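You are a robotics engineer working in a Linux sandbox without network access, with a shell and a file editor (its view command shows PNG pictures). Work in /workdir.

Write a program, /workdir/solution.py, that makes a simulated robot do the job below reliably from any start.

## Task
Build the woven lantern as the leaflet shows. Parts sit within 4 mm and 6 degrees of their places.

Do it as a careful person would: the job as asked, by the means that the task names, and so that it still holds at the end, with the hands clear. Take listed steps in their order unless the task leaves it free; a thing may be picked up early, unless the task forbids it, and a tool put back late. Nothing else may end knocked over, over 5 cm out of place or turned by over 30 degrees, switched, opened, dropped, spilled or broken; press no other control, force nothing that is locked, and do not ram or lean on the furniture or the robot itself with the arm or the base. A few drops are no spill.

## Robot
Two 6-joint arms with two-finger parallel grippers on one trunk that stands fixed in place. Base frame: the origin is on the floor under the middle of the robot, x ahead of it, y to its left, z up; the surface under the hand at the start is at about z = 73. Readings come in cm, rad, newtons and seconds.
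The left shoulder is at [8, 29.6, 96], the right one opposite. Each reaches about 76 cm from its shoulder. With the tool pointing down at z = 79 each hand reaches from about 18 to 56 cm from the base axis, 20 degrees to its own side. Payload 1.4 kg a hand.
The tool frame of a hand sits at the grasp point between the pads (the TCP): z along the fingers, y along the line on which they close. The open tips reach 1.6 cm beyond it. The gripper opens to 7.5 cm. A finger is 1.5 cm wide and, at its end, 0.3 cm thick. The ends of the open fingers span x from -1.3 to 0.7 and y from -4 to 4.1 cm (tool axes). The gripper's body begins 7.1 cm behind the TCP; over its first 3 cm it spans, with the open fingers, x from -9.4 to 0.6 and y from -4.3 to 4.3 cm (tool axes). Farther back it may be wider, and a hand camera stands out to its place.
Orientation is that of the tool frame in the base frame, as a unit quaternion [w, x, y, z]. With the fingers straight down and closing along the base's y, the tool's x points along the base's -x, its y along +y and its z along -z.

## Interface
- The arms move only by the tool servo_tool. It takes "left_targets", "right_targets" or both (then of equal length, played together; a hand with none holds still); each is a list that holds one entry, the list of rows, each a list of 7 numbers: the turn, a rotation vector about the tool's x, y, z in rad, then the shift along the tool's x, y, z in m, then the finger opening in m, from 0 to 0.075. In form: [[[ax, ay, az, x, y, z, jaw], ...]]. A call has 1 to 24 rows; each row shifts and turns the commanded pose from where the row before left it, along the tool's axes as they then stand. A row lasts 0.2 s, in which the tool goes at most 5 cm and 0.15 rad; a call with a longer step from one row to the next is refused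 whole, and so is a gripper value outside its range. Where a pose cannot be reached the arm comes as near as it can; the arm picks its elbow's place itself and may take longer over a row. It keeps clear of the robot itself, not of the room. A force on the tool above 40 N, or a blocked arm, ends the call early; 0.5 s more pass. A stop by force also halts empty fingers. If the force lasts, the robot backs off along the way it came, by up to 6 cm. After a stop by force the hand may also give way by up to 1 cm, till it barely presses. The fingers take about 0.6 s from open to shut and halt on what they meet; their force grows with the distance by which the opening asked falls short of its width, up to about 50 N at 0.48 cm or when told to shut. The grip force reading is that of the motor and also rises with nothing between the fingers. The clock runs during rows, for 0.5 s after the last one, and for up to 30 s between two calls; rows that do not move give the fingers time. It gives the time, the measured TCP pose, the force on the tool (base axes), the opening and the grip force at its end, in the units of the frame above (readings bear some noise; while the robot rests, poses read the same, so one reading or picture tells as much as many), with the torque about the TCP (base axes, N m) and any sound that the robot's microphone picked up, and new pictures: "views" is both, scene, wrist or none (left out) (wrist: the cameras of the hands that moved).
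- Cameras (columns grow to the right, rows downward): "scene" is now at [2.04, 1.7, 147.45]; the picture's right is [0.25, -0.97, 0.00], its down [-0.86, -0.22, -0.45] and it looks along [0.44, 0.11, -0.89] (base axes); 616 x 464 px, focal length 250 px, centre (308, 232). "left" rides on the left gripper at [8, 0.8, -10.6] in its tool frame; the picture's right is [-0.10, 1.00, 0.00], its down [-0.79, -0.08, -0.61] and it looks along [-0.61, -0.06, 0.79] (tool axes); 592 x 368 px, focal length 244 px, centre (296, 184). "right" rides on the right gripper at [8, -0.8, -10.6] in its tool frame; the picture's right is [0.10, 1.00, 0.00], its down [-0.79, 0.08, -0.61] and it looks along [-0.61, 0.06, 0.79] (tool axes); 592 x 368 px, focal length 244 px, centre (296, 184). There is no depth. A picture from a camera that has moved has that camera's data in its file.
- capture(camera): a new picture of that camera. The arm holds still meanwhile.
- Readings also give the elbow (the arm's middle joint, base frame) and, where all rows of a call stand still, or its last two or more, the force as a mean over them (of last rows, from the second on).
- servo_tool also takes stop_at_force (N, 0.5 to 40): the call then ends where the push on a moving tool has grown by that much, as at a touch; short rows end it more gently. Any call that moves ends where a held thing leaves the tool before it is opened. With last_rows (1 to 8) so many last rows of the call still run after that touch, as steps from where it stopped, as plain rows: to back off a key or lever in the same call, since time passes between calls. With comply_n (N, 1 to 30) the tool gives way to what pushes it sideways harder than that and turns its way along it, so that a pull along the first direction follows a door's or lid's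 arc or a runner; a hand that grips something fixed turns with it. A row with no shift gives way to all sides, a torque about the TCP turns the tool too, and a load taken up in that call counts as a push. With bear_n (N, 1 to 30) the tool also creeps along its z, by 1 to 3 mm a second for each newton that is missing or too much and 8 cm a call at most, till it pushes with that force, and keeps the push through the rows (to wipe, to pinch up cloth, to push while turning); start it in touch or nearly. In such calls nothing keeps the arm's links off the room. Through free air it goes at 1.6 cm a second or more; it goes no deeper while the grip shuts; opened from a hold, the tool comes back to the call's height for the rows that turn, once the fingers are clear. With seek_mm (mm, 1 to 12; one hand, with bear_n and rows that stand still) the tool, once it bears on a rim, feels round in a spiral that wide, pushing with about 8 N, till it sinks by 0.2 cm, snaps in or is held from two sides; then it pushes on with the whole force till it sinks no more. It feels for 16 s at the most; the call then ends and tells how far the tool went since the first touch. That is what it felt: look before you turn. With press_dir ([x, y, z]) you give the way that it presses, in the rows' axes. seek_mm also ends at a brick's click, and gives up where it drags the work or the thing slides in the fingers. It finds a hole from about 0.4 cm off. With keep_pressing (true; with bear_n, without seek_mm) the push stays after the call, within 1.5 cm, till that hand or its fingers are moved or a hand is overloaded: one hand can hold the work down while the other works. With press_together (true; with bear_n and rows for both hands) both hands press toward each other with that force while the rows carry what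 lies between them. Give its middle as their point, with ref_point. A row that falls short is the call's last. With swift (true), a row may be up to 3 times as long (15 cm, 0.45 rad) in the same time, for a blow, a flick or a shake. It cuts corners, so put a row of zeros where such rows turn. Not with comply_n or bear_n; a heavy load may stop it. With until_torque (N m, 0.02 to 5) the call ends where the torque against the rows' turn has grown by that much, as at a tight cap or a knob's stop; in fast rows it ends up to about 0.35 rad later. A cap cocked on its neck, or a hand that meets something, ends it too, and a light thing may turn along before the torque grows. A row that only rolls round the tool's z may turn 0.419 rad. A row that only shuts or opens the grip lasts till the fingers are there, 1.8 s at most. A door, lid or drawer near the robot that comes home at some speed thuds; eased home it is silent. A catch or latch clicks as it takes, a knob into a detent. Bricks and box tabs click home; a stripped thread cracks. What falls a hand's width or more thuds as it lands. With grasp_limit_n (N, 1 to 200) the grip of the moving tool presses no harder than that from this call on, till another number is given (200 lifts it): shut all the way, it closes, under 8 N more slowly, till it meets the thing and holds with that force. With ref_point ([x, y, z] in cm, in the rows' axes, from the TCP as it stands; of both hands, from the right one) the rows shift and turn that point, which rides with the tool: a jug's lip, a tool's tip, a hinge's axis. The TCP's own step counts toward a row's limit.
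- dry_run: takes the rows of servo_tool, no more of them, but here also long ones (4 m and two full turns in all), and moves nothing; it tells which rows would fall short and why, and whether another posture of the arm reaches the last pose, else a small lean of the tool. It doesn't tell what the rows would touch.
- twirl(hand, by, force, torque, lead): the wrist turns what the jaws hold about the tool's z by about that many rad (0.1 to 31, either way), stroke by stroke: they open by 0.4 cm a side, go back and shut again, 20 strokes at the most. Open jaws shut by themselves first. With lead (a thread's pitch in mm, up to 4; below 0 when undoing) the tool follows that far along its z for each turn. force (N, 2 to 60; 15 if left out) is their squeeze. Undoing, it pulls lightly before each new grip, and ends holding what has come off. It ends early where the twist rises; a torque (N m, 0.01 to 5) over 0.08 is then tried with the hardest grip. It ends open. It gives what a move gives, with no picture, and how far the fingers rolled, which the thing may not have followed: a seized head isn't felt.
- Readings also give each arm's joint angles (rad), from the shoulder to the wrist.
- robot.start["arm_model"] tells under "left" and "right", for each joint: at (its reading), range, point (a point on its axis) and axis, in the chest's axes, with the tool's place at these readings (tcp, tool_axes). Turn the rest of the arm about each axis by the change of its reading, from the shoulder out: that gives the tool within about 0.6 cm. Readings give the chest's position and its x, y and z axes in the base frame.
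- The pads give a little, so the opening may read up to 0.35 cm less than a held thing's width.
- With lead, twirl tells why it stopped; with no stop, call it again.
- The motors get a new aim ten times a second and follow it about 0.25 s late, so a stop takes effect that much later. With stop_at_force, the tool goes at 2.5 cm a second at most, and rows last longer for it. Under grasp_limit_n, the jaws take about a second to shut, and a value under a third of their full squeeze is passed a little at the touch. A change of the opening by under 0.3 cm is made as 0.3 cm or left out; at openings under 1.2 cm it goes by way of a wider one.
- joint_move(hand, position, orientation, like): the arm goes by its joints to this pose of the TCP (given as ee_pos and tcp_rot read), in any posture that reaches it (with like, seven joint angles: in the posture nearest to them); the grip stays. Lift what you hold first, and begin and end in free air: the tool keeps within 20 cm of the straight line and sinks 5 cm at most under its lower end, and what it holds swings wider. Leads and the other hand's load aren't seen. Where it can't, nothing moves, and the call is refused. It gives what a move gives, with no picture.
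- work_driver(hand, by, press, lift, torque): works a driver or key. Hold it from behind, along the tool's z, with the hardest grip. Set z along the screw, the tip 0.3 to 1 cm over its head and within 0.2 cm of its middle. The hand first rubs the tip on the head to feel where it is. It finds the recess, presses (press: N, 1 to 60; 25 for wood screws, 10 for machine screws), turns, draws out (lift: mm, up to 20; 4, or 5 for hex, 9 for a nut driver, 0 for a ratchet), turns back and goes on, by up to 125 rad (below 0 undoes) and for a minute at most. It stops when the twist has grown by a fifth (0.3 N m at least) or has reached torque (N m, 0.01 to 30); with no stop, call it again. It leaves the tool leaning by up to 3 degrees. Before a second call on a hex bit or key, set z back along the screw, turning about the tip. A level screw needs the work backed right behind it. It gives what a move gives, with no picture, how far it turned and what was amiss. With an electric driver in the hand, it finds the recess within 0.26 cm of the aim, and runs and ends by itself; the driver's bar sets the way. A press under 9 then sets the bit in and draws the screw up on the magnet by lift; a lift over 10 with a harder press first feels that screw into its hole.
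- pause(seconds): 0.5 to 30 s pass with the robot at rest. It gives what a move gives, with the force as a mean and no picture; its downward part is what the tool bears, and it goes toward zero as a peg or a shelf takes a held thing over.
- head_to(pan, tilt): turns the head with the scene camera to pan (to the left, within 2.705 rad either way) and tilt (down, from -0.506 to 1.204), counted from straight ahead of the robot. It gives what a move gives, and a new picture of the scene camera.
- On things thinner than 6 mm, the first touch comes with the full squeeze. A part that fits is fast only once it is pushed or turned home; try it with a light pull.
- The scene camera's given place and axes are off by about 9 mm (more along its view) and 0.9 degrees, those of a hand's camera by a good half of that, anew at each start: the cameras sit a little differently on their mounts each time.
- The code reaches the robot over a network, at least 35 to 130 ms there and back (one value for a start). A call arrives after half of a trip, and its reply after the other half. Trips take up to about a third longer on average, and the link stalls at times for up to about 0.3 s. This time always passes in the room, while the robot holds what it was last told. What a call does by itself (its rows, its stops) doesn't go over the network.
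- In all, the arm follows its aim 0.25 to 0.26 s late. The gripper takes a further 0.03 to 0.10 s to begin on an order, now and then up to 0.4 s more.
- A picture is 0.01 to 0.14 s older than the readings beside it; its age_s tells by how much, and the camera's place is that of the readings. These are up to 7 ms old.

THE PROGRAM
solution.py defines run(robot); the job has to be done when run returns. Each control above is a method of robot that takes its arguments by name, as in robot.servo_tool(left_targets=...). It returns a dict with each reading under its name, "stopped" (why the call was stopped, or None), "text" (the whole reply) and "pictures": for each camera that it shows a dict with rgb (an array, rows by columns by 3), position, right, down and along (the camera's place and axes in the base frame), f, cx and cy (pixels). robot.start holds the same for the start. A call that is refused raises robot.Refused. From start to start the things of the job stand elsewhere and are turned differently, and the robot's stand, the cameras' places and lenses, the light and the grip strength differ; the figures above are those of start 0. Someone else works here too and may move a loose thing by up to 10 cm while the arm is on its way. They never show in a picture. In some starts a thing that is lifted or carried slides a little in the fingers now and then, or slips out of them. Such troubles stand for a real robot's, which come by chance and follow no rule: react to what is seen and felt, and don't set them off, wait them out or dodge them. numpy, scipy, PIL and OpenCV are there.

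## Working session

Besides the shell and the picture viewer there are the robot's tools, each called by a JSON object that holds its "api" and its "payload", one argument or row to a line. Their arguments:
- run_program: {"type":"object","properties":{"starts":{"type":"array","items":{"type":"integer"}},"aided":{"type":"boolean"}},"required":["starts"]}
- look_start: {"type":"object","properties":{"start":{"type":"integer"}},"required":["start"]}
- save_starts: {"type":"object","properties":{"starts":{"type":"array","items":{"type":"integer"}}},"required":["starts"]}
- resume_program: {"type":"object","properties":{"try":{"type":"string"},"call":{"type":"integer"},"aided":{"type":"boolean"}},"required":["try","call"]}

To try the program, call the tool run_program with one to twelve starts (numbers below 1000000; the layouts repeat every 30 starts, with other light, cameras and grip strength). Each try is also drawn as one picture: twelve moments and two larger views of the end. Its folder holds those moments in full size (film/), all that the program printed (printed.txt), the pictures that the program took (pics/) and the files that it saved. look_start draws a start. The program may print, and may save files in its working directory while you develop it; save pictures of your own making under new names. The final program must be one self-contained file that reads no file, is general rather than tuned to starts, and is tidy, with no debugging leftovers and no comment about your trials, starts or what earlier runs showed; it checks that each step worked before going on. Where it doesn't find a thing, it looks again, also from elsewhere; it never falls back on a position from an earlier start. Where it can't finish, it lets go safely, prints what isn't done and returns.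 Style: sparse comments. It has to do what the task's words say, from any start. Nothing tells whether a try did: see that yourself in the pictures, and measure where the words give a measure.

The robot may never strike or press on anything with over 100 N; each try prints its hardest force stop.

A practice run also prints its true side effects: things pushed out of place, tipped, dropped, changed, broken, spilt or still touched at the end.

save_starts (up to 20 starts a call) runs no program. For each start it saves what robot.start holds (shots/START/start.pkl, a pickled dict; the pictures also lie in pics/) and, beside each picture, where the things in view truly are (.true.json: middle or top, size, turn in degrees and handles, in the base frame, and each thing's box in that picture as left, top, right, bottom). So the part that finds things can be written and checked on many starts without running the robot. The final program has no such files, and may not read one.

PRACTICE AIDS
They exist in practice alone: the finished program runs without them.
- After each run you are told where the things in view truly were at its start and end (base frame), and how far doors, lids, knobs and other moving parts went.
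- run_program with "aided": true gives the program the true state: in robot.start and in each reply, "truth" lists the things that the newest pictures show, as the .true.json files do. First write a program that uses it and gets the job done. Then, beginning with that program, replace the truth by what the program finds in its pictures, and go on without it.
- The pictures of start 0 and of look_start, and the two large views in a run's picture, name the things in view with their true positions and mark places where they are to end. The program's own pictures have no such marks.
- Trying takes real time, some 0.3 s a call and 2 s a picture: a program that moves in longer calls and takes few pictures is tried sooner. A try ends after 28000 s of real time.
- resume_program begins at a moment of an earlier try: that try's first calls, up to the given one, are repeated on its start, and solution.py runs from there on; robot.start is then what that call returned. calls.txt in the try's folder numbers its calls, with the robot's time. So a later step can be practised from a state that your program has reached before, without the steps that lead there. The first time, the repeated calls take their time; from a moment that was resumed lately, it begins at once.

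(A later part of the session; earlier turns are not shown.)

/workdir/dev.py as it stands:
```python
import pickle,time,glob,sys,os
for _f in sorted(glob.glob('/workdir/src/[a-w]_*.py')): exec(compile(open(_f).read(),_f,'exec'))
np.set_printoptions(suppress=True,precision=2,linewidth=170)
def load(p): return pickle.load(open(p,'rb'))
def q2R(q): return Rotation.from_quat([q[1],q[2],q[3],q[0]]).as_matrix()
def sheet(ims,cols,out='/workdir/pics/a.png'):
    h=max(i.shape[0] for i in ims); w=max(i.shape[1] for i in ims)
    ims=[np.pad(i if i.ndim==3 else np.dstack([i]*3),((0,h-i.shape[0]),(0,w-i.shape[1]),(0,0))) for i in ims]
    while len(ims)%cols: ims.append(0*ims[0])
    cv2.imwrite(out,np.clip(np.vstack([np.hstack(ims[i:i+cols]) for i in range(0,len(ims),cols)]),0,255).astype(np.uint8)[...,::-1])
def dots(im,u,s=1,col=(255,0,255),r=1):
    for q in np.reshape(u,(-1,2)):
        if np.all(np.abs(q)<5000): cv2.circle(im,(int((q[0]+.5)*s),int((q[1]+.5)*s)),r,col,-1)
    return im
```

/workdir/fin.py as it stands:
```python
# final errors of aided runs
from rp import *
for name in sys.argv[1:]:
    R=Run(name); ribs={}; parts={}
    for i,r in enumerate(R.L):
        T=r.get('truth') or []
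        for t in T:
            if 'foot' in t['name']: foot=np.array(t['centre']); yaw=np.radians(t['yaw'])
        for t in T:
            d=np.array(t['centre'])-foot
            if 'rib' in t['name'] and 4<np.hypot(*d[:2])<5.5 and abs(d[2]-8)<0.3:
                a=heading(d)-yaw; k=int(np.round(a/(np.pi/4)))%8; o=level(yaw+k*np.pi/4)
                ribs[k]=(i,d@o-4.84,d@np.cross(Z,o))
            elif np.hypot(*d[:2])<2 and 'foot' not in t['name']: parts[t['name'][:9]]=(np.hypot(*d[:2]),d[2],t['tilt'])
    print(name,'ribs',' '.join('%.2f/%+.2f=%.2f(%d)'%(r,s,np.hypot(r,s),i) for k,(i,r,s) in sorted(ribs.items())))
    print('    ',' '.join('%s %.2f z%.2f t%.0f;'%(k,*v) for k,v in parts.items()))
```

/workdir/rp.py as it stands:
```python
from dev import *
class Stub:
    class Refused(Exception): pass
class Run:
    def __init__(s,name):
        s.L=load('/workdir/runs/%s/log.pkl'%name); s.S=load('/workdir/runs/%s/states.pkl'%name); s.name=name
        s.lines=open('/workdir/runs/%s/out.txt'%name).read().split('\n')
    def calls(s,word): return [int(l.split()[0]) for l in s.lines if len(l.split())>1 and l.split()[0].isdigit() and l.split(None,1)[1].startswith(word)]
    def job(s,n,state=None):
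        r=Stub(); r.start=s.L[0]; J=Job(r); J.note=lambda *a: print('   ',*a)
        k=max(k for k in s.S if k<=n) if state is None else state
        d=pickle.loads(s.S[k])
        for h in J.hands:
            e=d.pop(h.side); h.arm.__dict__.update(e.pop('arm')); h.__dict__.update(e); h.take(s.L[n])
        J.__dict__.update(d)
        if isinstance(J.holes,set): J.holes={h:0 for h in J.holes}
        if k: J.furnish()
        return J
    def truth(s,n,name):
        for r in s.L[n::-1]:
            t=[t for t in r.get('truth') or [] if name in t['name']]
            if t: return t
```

{"api": "run_program", "payload": {
  "starts": [245,269,253,242,243,246],
  "aided": true
}}

```text
start 245: the program ran to its end; ended at 956 s after 483 calls; force stops 0; side effects: none; picture: runs/047_start245/film.png
truly, at the start (base frame, cm): drilled lantern foot middle [44.6, 18.8, 74.5], turned 51.0 degrees; battery candle middle [20.3, 8.4, 76.3], turned 43.0 degrees; cane rib middle [40.5, 3.3, 82.5], turned 90.0 degrees; cane rib middle [40.5, -0.9, 82.5], turned 90.0 degrees; cane rib middle [40.5, -5.1, 82.5], turned 90.0 degrees; cane rib middle [40.5, -9.3, 82.5], turned 90.0 degrees; cane rib middle [45.5, 3.3, 82.5], turned 90.0 degrees; cane rib middle [45.5, -0.9, 82.5], turned 90.0 degrees; cane rib middle [45.5, -5.1, 82.5], turned 90.0 degrees; cane rib middle [45.5, -9.3, 82.5], turned 90.0 degrees; black lantern band middle [27.2, 52.2, 74.5], turned 11.0 degrees; wide openwork band middle [46.7, 41.5, 74.5], turned 156.0 degrees; striped lantern band middle [31.4, -18.1, 74.5], turned 89.0 degrees; narrow openwork band middle [44.4, 61.2, 74.5], turned -83.0 degrees; red lantern band middle [23.6, 35.2, 74.5], turned -170.0 degrees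; black lantern crown middle [26.7, -4.0, 74.3], turned 88.0 degrees
truly, at the end (base frame, cm): drilled lantern foot middle [44.7, 18.8, 74.5], turned 51.0 degrees; battery candle middle [44.7, 18.7, 78.5], turned -2.0 degrees; cane rib middle [48.2, 15.9, 82.5], turned 130.0 degrees; cane rib middle [45.2, 14.3, 82.5], turned 108.0 degrees; cane rib middle [41.1, 21.7, 82.5], turned 138.0 degrees; black lantern band middle [44.6, 18.8, 76.6], turned -50.0 degrees; wide openwork band middle [44.9, 18.7, 79.5], turned 126.0 degrees; striped lantern band middle [44.7, 18.9, 82.4], turned 136.0 degrees; narrow openwork band middle [44.8, 18.7, 85.3], turned -140.0 degrees; red lantern band middle [44.8, 18.8, 88.2], turned 109.0 degrees; black lantern crown middle [44.7, 18.8, 91.0], turned 147.0 degrees; cream inner hoop middle [26.8, -54.5, 73.7], turned -90.0 degrees; red-rayed woven tray middle [39.0, -75.0, 76.1], turned -90.0 degrees
The lantern is built.

start 269: the program ran to its end; ended at 934 s after 506 calls; force stops 0; side effects: none; picture: runs/047_start269/film.png
truly, at the start (base frame, cm): drilled lantern foot middle [44.3, 16.9, 74.5], turned -50.0 degrees; battery candle middle [28.8, 23.5, 76.3], turned -90.0 degrees; cane rib middle [40.5, 3.3, 82.5], turned 90.0 degrees; cane rib middle [40.5, -0.9, 82.5], turned 90.0 degrees; cane rib middle [40.5, -5.1, 82.5], turned 90.0 degrees; cane rib middle [40.5, -9.3, 82.5], turned 90.0 degrees; cane rib middle [45.5, 3.3, 82.5], turned 90.0 degrees; cane rib middle [45.5, -0.9, 82.5], turned 90.0 degrees; cane rib middle [45.5, -5.1, 82.5], turned 90.0 degrees; cane rib middle [45.5, -9.3, 82.5], turned 90.0 degrees; black lantern band middle [27.6, 56.5, 74.5], turned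 -114.0 degrees; wide openwork band middle [43.4, 37.4, 74.5], turned -8.0 degrees; striped lantern band middle [30.3, -25.5, 74.5], turned 170.0 degrees; narrow openwork band middle [53.2, 58.8, 74.5], turned -99.0 degrees; red lantern band middle [26.0, 38.1, 74.5], turned 171.0 degrees; black lantern crown middle [66.5, -5.6, 74.3], turned 86.0 degrees
truly, at the end (base frame, cm): drilled lantern foot middle [44.3, 16.9, 74.5], turned -50.0 degrees; battery candle middle [44.3, 16.9, 78.5], turned -91.0 degrees; cane rib middle [48.8, 16.3, 82.5], turned 96.0 degrees; cane rib middle [47.2, 13.3, 82.5], turned 130.0 degrees; cane rib middle [44.1, 12.3, 82.5], turned 112.0 degrees; cane rib middle [47.9, 19.7, 82.5], turned 119.0 degrees; cane rib middle [44.7, 21.4, 82.5], turned 142.0 degrees; cane rib middle [41.4, 20.4, 82.5], turned 118.0 degrees; black lantern band middle [44.4, 16.8, 76.6], turned 174.0 degrees; wide openwork band middle [44.5, 16.9, 79.5], turned -37.0 degrees; striped lantern band middle [44.3, 17.1, 82.4], turned -131.0 degrees; narrow openwork band middle [44.5, 16.9, 85.3], turned -149.0 degrees; red lantern band middle [44.4, 16.9, 88.2], turned 97.0 degrees; black lantern crown middle [44.4, 16.9, 91.0], turned 172.0 degrees; cream inner hoop middle [26.8, -54.5, 73.7], turned -90.0 degrees; red-rayed woven tray middle [39.0, -75.0, 76.1], turned -90.0 degrees
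The lantern is built.

start 253: the program ran to its end; ended at 1176 s after 617 calls; force stops 0; side effects: none; picture: runs/047_start253/film.png
truly, at the start (base frame, cm): drilled lantern foot middle [46.6, 19.1, 74.5], turned -96.0 degrees; battery candle middle [38.8, 4.6, 76.3], turned -16.0 degrees; cane rib middle [45.5, -1.7, 82.5], turned 90.0 degrees; cane rib middle [45.5, -5.9, 82.5], turned 90.0 degrees; cane rib middle [45.5, -10.1, 82.5], turned 90.0 degrees; cane rib middle [45.5, -14.3, 82.5], turned 90.0 degrees; cane rib middle [50.5, -1.7, 82.5], turned 90.0 degrees; cane rib middle [50.5, -5.9, 82.5], turned 90.0 degrees; cane rib middle [50.5, -10.1, 82.5], turned 90.0 degrees; cane rib middle [50.5, -14.3, 82.5], turned 90.0 degrees; black lantern band middle [32.1, 56.4, 74.5], turned -103.0 degrees; wide openwork band middle [51.3, 37.0, 74.5], turned -94.0 degrees; striped lantern band middle [31.1, -29.9, 74.5], turned -76.0 degrees; narrow openwork band middle [54.8, 57.7, 74.5], turned 150.0 degrees; red lantern band middle [35.6, 37.7, 74.5], turned -154.0 degrees; black lantern crown middle [27.8, -5.4, 74.3], turned 19.0 degrees
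truly, at the end (base frame, cm): drilled lantern foot middle [46.7, 19.1, 74.5], turned -96.0 degrees; battery candle middle [46.7, 19.1, 78.5], turned 7.0 degrees; cane rib middle [49.6, 15.6, 82.5], turned 117.0 degrees; cane rib middle [46.3, 14.5, 82.5], turned -85.0 degrees; cane rib middle [43.9, 22.7, 82.5], turned -63.0 degrees; black lantern band middle [46.8, 19.1, 76.6], turned -172.0 degrees; wide openwork band middle [46.6, 19.1, 79.5], turned -116.0 degrees; striped lantern band middle [46.7, 19.3, 82.4], turned -7.0 degrees; narrow openwork band middle [46.8, 19.2, 85.3], turned 110.0 degrees; red lantern band middle [46.6, 19.2, 88.2], turned -180.0 degrees; black lantern crown middle [46.6, 19.1, 91.0], turned 63.0 degrees; cream inner hoop middle [31.8, -59.5, 73.7], turned -90.0 degrees
The lantern is built.

start 242: the program ran to its end; ended at 983 s after 493 calls; force stops 0; side effects: none; picture: runs/047_start242/film.png
truly, at the start (base frame, cm): drilled lantern foot middle [49.9, 20.7, 74.5], turned -103.0 degrees; battery candle middle [37.7, -1.8, 76.3], turned -162.0 degrees; cane rib middle [45.5, 3.3, 82.5], turned 90.0 degrees; cane rib middle [45.5, -0.9, 82.5], turned 90.0 degrees; cane rib middle [45.5, -5.1, 82.5], turned 90.0 degrees; cane rib middle [45.5, -9.3, 82.5], turned 90.0 degrees; cane rib middle [50.5, 3.3, 82.5], turned 90.0 degrees; cane rib middle [50.5, -0.9, 82.5], turned 90.0 degrees; cane rib middle [50.5, -5.1, 82.5], turned 90.0 degrees; cane rib middle [50.5, -9.3, 82.5], turned 90.0 degrees; black lantern band middle [30.4, 57.5, 74.5], turned -67.0 degrees; wide openwork band middle [52.0, 39.3, 74.5], turned -96.0 degrees; striped lantern band middle [31.7, -22.0, 74.5], turned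 43.0 degrees; narrow openwork band middle [60.0, 55.5, 74.5], turned 7.0 degrees; red lantern band middle [28.3, 36.5, 74.5], turned -67.0 degrees; black lantern crown middle [27.6, -0.1, 74.3], turned -8.0 degrees
truly, at the end (base frame, cm): drilled lantern foot middle [49.9, 20.7, 74.5], turned -103.0 degrees; battery candle middle [50.0, 20.7, 78.5], turned -141.0 degrees; cane rib middle [54.3, 19.6, 82.5], turned 66.0 degrees; cane rib middle [47.5, 24.6, 82.5], turned -69.0 degrees; cane rib middle [52.4, 17.0, 82.5], turned 109.0 degrees; cane rib middle [49.0, 16.3, 82.5], turned 88.0 degrees; black lantern band middle [50.1, 20.7, 76.6], turned -130.0 degrees; wide openwork band middle [50.1, 20.7, 79.5], turned -121.0 degrees; striped lantern band middle [49.9, 20.7, 82.4], turned 94.0 degrees; narrow openwork band middle [50.0, 20.7, 85.3], turned -31.0 degrees; red lantern band middle [50.0, 20.7, 88.2], turned -135.0 degrees; black lantern crown middle [50.0, 20.7, 91.0], turned 48.0 degrees; cream inner hoop middle [31.8, -54.5, 73.7], turned -90.0 degrees
The lantern is built.

start 243: the program ran to its end; ended at 1106 s after 570 calls; force stops 0; side effects: none; picture: runs/047_start243/film.png
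truly, at the start (base frame, cm): drilled lantern foot middle [41.9, 16.1, 74.5], turned 133.0 degrees; battery candle middle [24.1, 14.9, 76.3], turned 20.0 degrees; cane rib middle [40.5, -1.7, 82.5], turned 90.0 degrees; cane rib middle [40.5, -5.9, 82.5], turned 90.0 degrees; cane rib middle [40.5, -10.1, 82.5], turned 90.0 degrees; cane rib middle [40.5, -14.3, 82.5], turned 90.0 degrees; cane rib middle [45.5, -1.7, 82.5], turned 90.0 degrees; cane rib middle [45.5, -5.9, 82.5], turned 90.0 degrees; cane rib middle [45.5, -10.1, 82.5], turned 90.0 degrees; cane rib middle [45.5, -14.3, 82.5], turned 90.0 degrees; black lantern band middle [35.2, 55.1, 74.5], turned 84.0 degrees; wide openwork band middle [40.6, 37.2, 74.5], turned -91.0 degrees; striped lantern band middle [28.4, -27.9, 74.5], turned -83.0 degrees; narrow openwork band middle [54.2, 55.2, 74.5], turned -51.0 degrees; red lantern band middle [21.9, 32.4, 74.5], turned 80.0 degrees; black lantern crown middle [30.3, -2.3, 74.3], turned -84.0 degrees
truly, at the end (base frame, cm): drilled lantern foot middle [42.0, 16.0, 74.5], turned 133.0 degrees; battery candle middle [42.0, 16.1, 78.5], turned -60.0 degrees; cane rib middle [45.1, 12.7, 82.5], turned 127.0 degrees; cane rib middle [41.8, 11.4, 82.5], turned 139.0 degrees; cane rib middle [42.1, 20.6, 82.5], turned 77.0 degrees; cane rib middle [38.8, 19.3, 82.5], turned -12.0 degrees; black lantern band middle [42.1, 16.0, 76.6], turned 21.0 degrees; wide openwork band middle [42.0, 16.0, 79.5], turned -125.0 degrees; striped lantern band middle [42.0, 16.0, 82.4], turned -38.0 degrees; narrow openwork band middle [42.0, 16.1, 85.3], turned -102.0 degrees; red lantern band middle [42.1, 16.0, 88.2], turned -15.0 degrees; black lantern crown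 middle [42.0, 15.9, 91.0], turned -51.0 degrees; cream inner hoop middle [26.8, -59.5, 73.7], turned -90.0 degrees; black outer hoop middle [46.2, -51.5, 73.7], turned -90.0 degrees
The lantern is built.

start 246: the program ran to its end; ended at 1033 s after 493 calls; force stops 0; side effects: none; picture: runs/047_start246/film.png
truly, at the start (base frame, cm): drilled lantern foot middle [41.8, 13.3, 74.5], turned 84.0 degrees; battery candle middle [27.1, 11.9, 76.3], turned 164.0 degrees; cane rib middle [40.5, -6.7, 82.5], turned 90.0 degrees; cane rib middle [40.5, -10.9, 82.5], turned 90.0 degrees; cane rib middle [40.5, -15.1, 82.5], turned 90.0 degrees; cane rib middle [40.5, -19.3, 82.5], turned 90.0 degrees; cane rib middle [45.5, -6.7, 82.5], turned 90.0 degrees; cane rib middle [45.5, -10.9, 82.5], turned 90.0 degrees; cane rib middle [45.5, -15.1, 82.5], turned 90.0 degrees; cane rib middle [45.5, -19.3, 82.5], turned 90.0 degrees; black lantern band middle [27.9, 50.1, 74.5], turned -107.0 degrees; wide openwork band middle [46.0, 30.7, 74.5], turned -178.0 degrees; striped lantern band middle [36.0, -32.2, 74.5], turned 50.0 degrees; narrow openwork band middle [49.9, 49.7, 74.5], turned 28.0 degrees; red lantern band middle [24.8, 28.6, 74.5], turned -81.0 degrees; black lantern crown middle [24.0, -9.2, 74.3], turned 166.0 degrees
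truly, at the end (base frame, cm): drilled lantern foot middle [41.8, 13.3, 74.5], turned 84.0 degrees; battery candle middle [41.9, 13.3, 78.5], turned -156.0 degrees; cane rib middle [46.3, 12.9, 82.5], turned 95.0 degrees; cane rib middle [44.6, 9.8, 82.5], turned 138.0 degrees; cane rib middle [41.4, 8.7, 82.5], turned -139.0 degrees; cane rib middle [45.3, 16.2, 82.5], turned -129.0 degrees; cane rib middle [42.1, 17.9, 82.5], turned -86.0 degrees; black lantern band middle [41.8, 13.2, 76.6], turned -173.0 degrees; wide openwork band middle [41.8, 13.2, 79.5], turned 157.0 degrees; striped lantern band middle [41.7, 13.3, 82.4], turned 148.0 degrees; narrow openwork band middle [41.9, 13.4, 85.3], turned -23.0 degrees; red lantern band middle [41.8, 13.3, 88.2], turned -43.0 degrees; black lantern crown middle [41.8, 13.3, 91.0], turned -137.0 degrees; cream inner hoop middle [26.8, -64.5, 73.7], turned -90.0 degrees
The lantern is built.
```

```bash
cd /workdir; python3 fin.py $(cd runs; ls -d 047_*); for r in $(cd runs; ls -d 047_*); do echo == $r; grep -E "TROUBLE|felt|rests|fallen|stray |thud|click|sound" runs/$r/out.txt | cut -c1-140; done; cat tf.py | head -20
```

```text
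047_start242 ribs -0.35/+0.11=0.37(493) -0.38/+0.16=0.41(493) -0.31/-0.08=0.32(493) -0.18/-0.08=0.20(493) -0.23/+0.04=0.23(493) -0.26/-0.03=0.26(493) -0.31/-0.08=0.32(493) -0.29/+0.11=0.31(493)
     battery c 0.10 z4.00 t0; black lan 0.10 z16.50 t0; wide open 0.20 z5.00 t0; striped l 0.00 z7.90 t0; narrow op 0.10 z10.80 t0; red lante 0.10 z13.70 t0;
047_start243 ribs -0.24/+0.09=0.26(570) -0.24/-0.04=0.24(570) -0.31/+0.02=0.31(570) -0.24/-0.04=0.24(570) -0.31/+0.02=0.31(570) -0.34/-0.04=0.34(570) -0.25/+0.23=0.34(570) -0.24/+0.06=0.25(570)
     battery c 0.10 z4.00 t0; black lan 0.10 z16.50 t0; wide open 0.00 z5.00 t0; striped l 0.00 z7.90 t0; narrow op 0.10 z10.80 t0; red lante 0.10 z13.70 t0;
047_start245 ribs -0.29/-0.05=0.30(483) -0.32/-0.07=0.33(483) -0.22/+0.01=0.22(483) -0.21/+0.02=0.21(483) -0.20/+0.15=0.25(483) -0.31/+0.03=0.31(483) -0.29/-0.05=0.30(483) -0.31/+0.03=0.31(483)
     battery c 0.10 z4.00 t0; black lan 0.00 z16.50 t0; wide open 0.22 z5.00 t0; striped l 0.10 z7.90 t0; narrow op 0.14 z10.80 t0; red lante 0.10 z13.70 t0;
047_start246 ribs -0.23/+0.18=0.30(493) -0.22/-0.01=0.22(493) -0.31/-0.03=0.31(493) -0.23/+0.13=0.27(493) -0.22/+0.08=0.24(493) -0.36/-0.03=0.36(493) -0.32/+0.07=0.33(493) -0.29/+0.05=0.30(493)
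     battery c 0.10 z4.00 t0; black lan 0.00 z16.50 t0; wide open 0.10 z5.00 t0; striped l 0.10 z7.90 t0; narrow op 0.14 z10.80 t0; red lante 0.00 z13.70 t0;
047_start253 ribs -0.22/+0.08=0.24(617) -0.29/+0.05=0.30(617) -0.33/+0.17=0.38(617) -0.34/-0.17=0.38(617) -0.30/-0.13=0.33(617) -0.28/-0.09=0.29(617) -0.31/-0.03=0.31(617) -0.17/+0.21=0.27(617)
     battery c 0.00 z4.00 t0; black lan 0.10 z16.50 t0; wide open 0.10 z5.00 t0; striped l 0.20 z7.90 t0; narrow op 0.14 z10.80 t0; red lante 0.14 z13.70 t0;
047_start269 ribs -0.22/-0.09=0.24(506) -0.30/-0.21=0.37(506) -0.28/-0.17=0.33(506) -0.32/-0.01=0.32(506) -0.29/-0.03=0.30(506) -0.32/-0.01=0.32(506) -0.23/+0.05=0.24(506) -0.24/+0.20=0.31(506)
     battery c 0.00 z4.00 t0; black lan 0.10 z16.50 t0; wide open 0.20 z5.00 t0; striped l 0.20 z7.90 t0; narrow op 0.20 z10.80 t0; red lante 0.10 z13.70 t0;
== 047_start242
  # 331 servo_tool None ['heard: thud']
== 047_start243
== 047_start245
== 047_start246
== 047_start253
== 047_start269
249 felt 0.5766068915464667
  # 277 servo_tool None ['heard: thud']
453 TROUBLE add_ring Trouble('the crown is not in the fingers') 
# foot movement + large forces in a run
from rp import *
np.set_printoptions(precision=2,suppress=True,linewidth=200)
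for name in sys.argv[1:]:
    R=Run(name); last=None; print(name)
    for n,r in enumerate(R.L):
        f=[x for x in r.get('truth') or [] if 'foot' in x['name']]
        ctx=lambda:[l[:60] for l in R.lines if l.startswith('%d '%n)][:1] or ['after '+l[:50] for l in R.lines if l.split() and l.split()[0].isdigit() and int(l.split()[0])<n][-1:]
        if f:
            v=np.r_[f[0]['centre'][:2],f[0]['yaw']/10,f[0]['tilt']/10]
            if last is not None and np.abs(v-last).max()>0.06: print(' ',n,'foot',v,ctx())
            last=v
        for s in ('left','right'):
            F=r.get(s+'_contact_force')
            if F and np.linalg.norm(F)>9: print(' ',n,s,'force',F,ctx())
```

```bash
cd /workdir; grep -n -B14 -A22 "TROUBLE" runs/047_start269/out.txt | cut -c1-170; python3 tf.py $(cd runs; ls -d 047_*) | cut -c1-170 | head -60
```

```text
257-406 count [0, 1, 2, 3, 4, 5, 6, 7] [ 1.01 -0.23 -0.95 -0.03 -0.11 -0.03  0.26  0.02]
258-406 straighten 0 1 0.3 2.02
259-416 straighten 2 -1 0.3 2.05
260-431 count [0, 1, 2, 3, 4, 5, 6, 7] [-0.36 -0.28  0.03  0.01 -0.11  0.02  0.32  0.01]
261-431 straighten 0 -1 0.0 2.02
262-441 count [0, 1, 2, 3, 4, 5, 6, 7] [-0.4  -0.32  0.05 -0.   -0.07  0.09  0.38 -0.  ]
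263-441 STEP add_ring crown
264-444 sight right 0 [ 0.    0.01 -0.05 -0.22  1.09  0.13] 0.7263157894736842
265-445 sight right 0 [-0.02 -0.01 -0.01 -0.15  0.47 -0.36] 0.7623762376237624
266-446 sight right 0 [-0.   -0.01 -0.01 -0.04  0.32  0.35] 0.7482517482517482
267-447 sight right 0 [ 0.   -0.01  0.    0.16  0.26  0.09] 0.7916666666666666
268-447 zero [ 0.54  0.03  0.25 -0.43 -0.18 -2.44] [ 0.49 -1.45  0.06] 0.6653743803421966
269-448 locate right crown [0.28 1.19 0.29] 0.9013170683119032
270-449 pick right crown [-0.07 -0.    0.01] 0.86 21.26698079555216 40.00000000000001
271:453 TROUBLE add_ring Trouble('the crown is not in the fingers') 
272-459 survey {'crown': array([67.2, -7.6])}
273-460 foot [-0.02  0.03 -0.06 -0.05  0.09 -0.1 ] 0.32589285714285715
274-462 anchor [ 0.05 -0.06] 0.58
275-466 locate right crown [-0.15  1.25  0.28] 0.935851453781128
276-467 pick right crown [-0.06  0.09  0.1 ] 0.92 21.17134455084364 40.00000000000001
277-471 held crown 2.5 [ 0.01 -0.02 -0.01  0.01 -0.1   0.01] 0.85
278-471 set down right crown [30. -1. 73.]
279-473 held crown 2.52 [-0.01  0.    0.    0.05  0.03  0.09] 0.8
280-481 locate left crown [ 0.01 -0.25  0.08] 0.8947437352993909
281-482 pick left crown [0.12 0.03 0.03] 0.9 -52.46339196392099 19.999999999999996
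282-486 held crown 2.42 [ 0.02 -0.03 -0.01  0.02 -0.08 -0.03] 0.85
283-487 held crown 2.48 [-0.01 -0.01  0.    0.01  0.03  0.  ] 0.86
284-487 slide crown 0.2
285-489 off [-0.05 -0.05 -0.04]
286-493 anchor [-0.02  0.05] 0.58
287-493    stack crown [ 0.14 -0.25] 0.86
288-493    stack red band [ 0.13 -0.08] 0.79
289-493    stack striped band [0.02 0.11] 0.75
290-493    stack wide openwork band [0.1  0.02] 0.92
291-493 push crown [ 0.49 -0.87] 0.15 1.03
292-501 anchor [-0.   -0.04] 0.52
293-501    stack crown [0.06 0.01] 0.86
047_start242
047_start243
  61 foot [42.  16.  13.3  0. ] ['61    top [-0.24  0.08 -0.05]']
047_start245
  82 left force [-2.0, 1.6, 9.8] ['82    in -2.04 -1.73 [ 0.05 -0.02  0.01] 10.1']
  83 foot [44.7 18.8  5.1  0. ] ['83    top [-0.24  0.13 -0.06]']
  221 left force [0.8, -0.9, 9.1] ['221    in -1.82 -1.54 [-0.22 -0.02  0.03] 9.2']
  260 left force [2.9, 0.7, 11.0] ['260    in -1.81 -1.45 [-0.07  0.05  0.01] 11.3']
047_start246
047_start253
  27 left force [-2.0, -0.1, 8.8] ['27    in -1.24 -1.03 [-0.04  0.02  0.  ] 8.8']
  53 left force [0.1, 0.5, 9.3] ['53    in -1.97 -1.7 [ 0.   -0.04  0.  ] 9.2']
  490 foot [46.7 19.1 -9.6  0. ] ['after 479 straighten 0 1 0.0 1.84']
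  490 left force [-0.8, -0.5, 10.7] ['after 479 straighten 0 1 0.0 1.84']
  491 left force [-3.9, 1.4, 8.3] ['after 479 straighten 0 1 0.0 1.84']
047_start269
  50 left force [-2.2, -0.1, 10.0] ['50    in -2.01 -1.67 [-0.07 -0.01 -0.01] 10.2']
  105 left force [-0.9, -1.7, 9.6] ['105    in -2.06 -1.57 [0.02 0.06 0.01] 9.8']
```

```bash
cd /workdir; python3 - <<'EOF'
from rp import *
R=Run('047_start269')
for n in range(448,456):
    r=R.L[n]
    c=[t for t in r.get('truth') or [] if 'crown' in t['name']]
    print(n,r['time'],r['right_ee_pos'],r['right_finger_gap'],r['right_finger_force'],r['right_contact_force'],r['stopped'],[(t['centre'],t['tilt']) for t in c])
    if n in(452,453): print(r['text'][:400])
EOF
```

```text
448 774.7 [58.42, -9.11, 83.52] 7.5 0.0 [-2.4, -1.6, -0.2] None [([66.5, -5.6, 74.3], 0)]
449 779.1 [65.67, -5.73, 80.88] 0.55 0.0 [-2.8, -0.9, -0.1] None [([66.5, -5.6, 74.3], 0)]
450 780.6 [65.46, -5.75, 76.45] 0.55 0.1 [-0.8, 0.4, 0.5] None [([66.5, -5.6, 74.3], 0)]
451 781.4 [65.43, -5.68, 76.25] 0.55 0.1 [0.7, -0.1, 0.2] None [([66.5, -5.6, 74.3], 0)]
452 783.6 [66.15, -5.36, 76.84] 2.88 0.0 [2.4, -0.7, 3.0] None [([66.8, -5.6, 74.4], 0)]
time: 783.6
left_ee_pos: [10.03, 53.93, 100.95]
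left_tcp_rot: [0.014, -0.642, 0.766, 0.012]
left_contact_force: [0.1, 0.3, 0.3]
left_mean force: [-0.1, -0.2, 0.0]
left_ft_torque: [-0.02, 0.03, 0.0]
left_finger_gap: 7.5
left_finger_force: 0.1
left_joint angles: [-1.401, 0.026, 0.0, 1.674, 1.403, 1.571, -0.009]
left_elbow: [6.5, 32.7, 122.38]
right_ee_pos: [66.15, -5.36, 76.84]
right_tcp_rot: [0.354
453 785.1 [66.27, -5.47, 81.0] 3.25 0.0 [0.0, 1.0, 0.4] None [([66.8, -5.5, 74.3], 0)]
time: 785.1
left_ee_pos: [10.04, 53.93, 100.95]
left_tcp_rot: [0.014, -0.642, 0.766, 0.012]
left_contact_force: [-0.3, 0.3, 0.0]
left_ft_torque: [-0.01, 0.02, 0.0]
left_finger_gap: 7.5
left_finger_force: 0.1
left_joint angles: [-1.401, 0.026, 0.0, 1.674, 1.403, 1.571, -0.009]
left_elbow: [6.5, 32.7, 122.38]
right_ee_pos: [66.27, -5.47, 81.0]
right_tcp_rot: [0.353, -0.144, 0.922, 0.072]
right_conta
454 786.5 [66.27, -5.47, 81.02] 3.25 0.0 [-0.2, 0.1, -0.7] None [([66.8, -5.5, 74.3], 0)]
455 787.8 [66.3, -5.4, 85.45] 3.25 0.1 [-2.1, -1.6, 0.8] None [([66.8, -5.5, 74.3], 0)]
```

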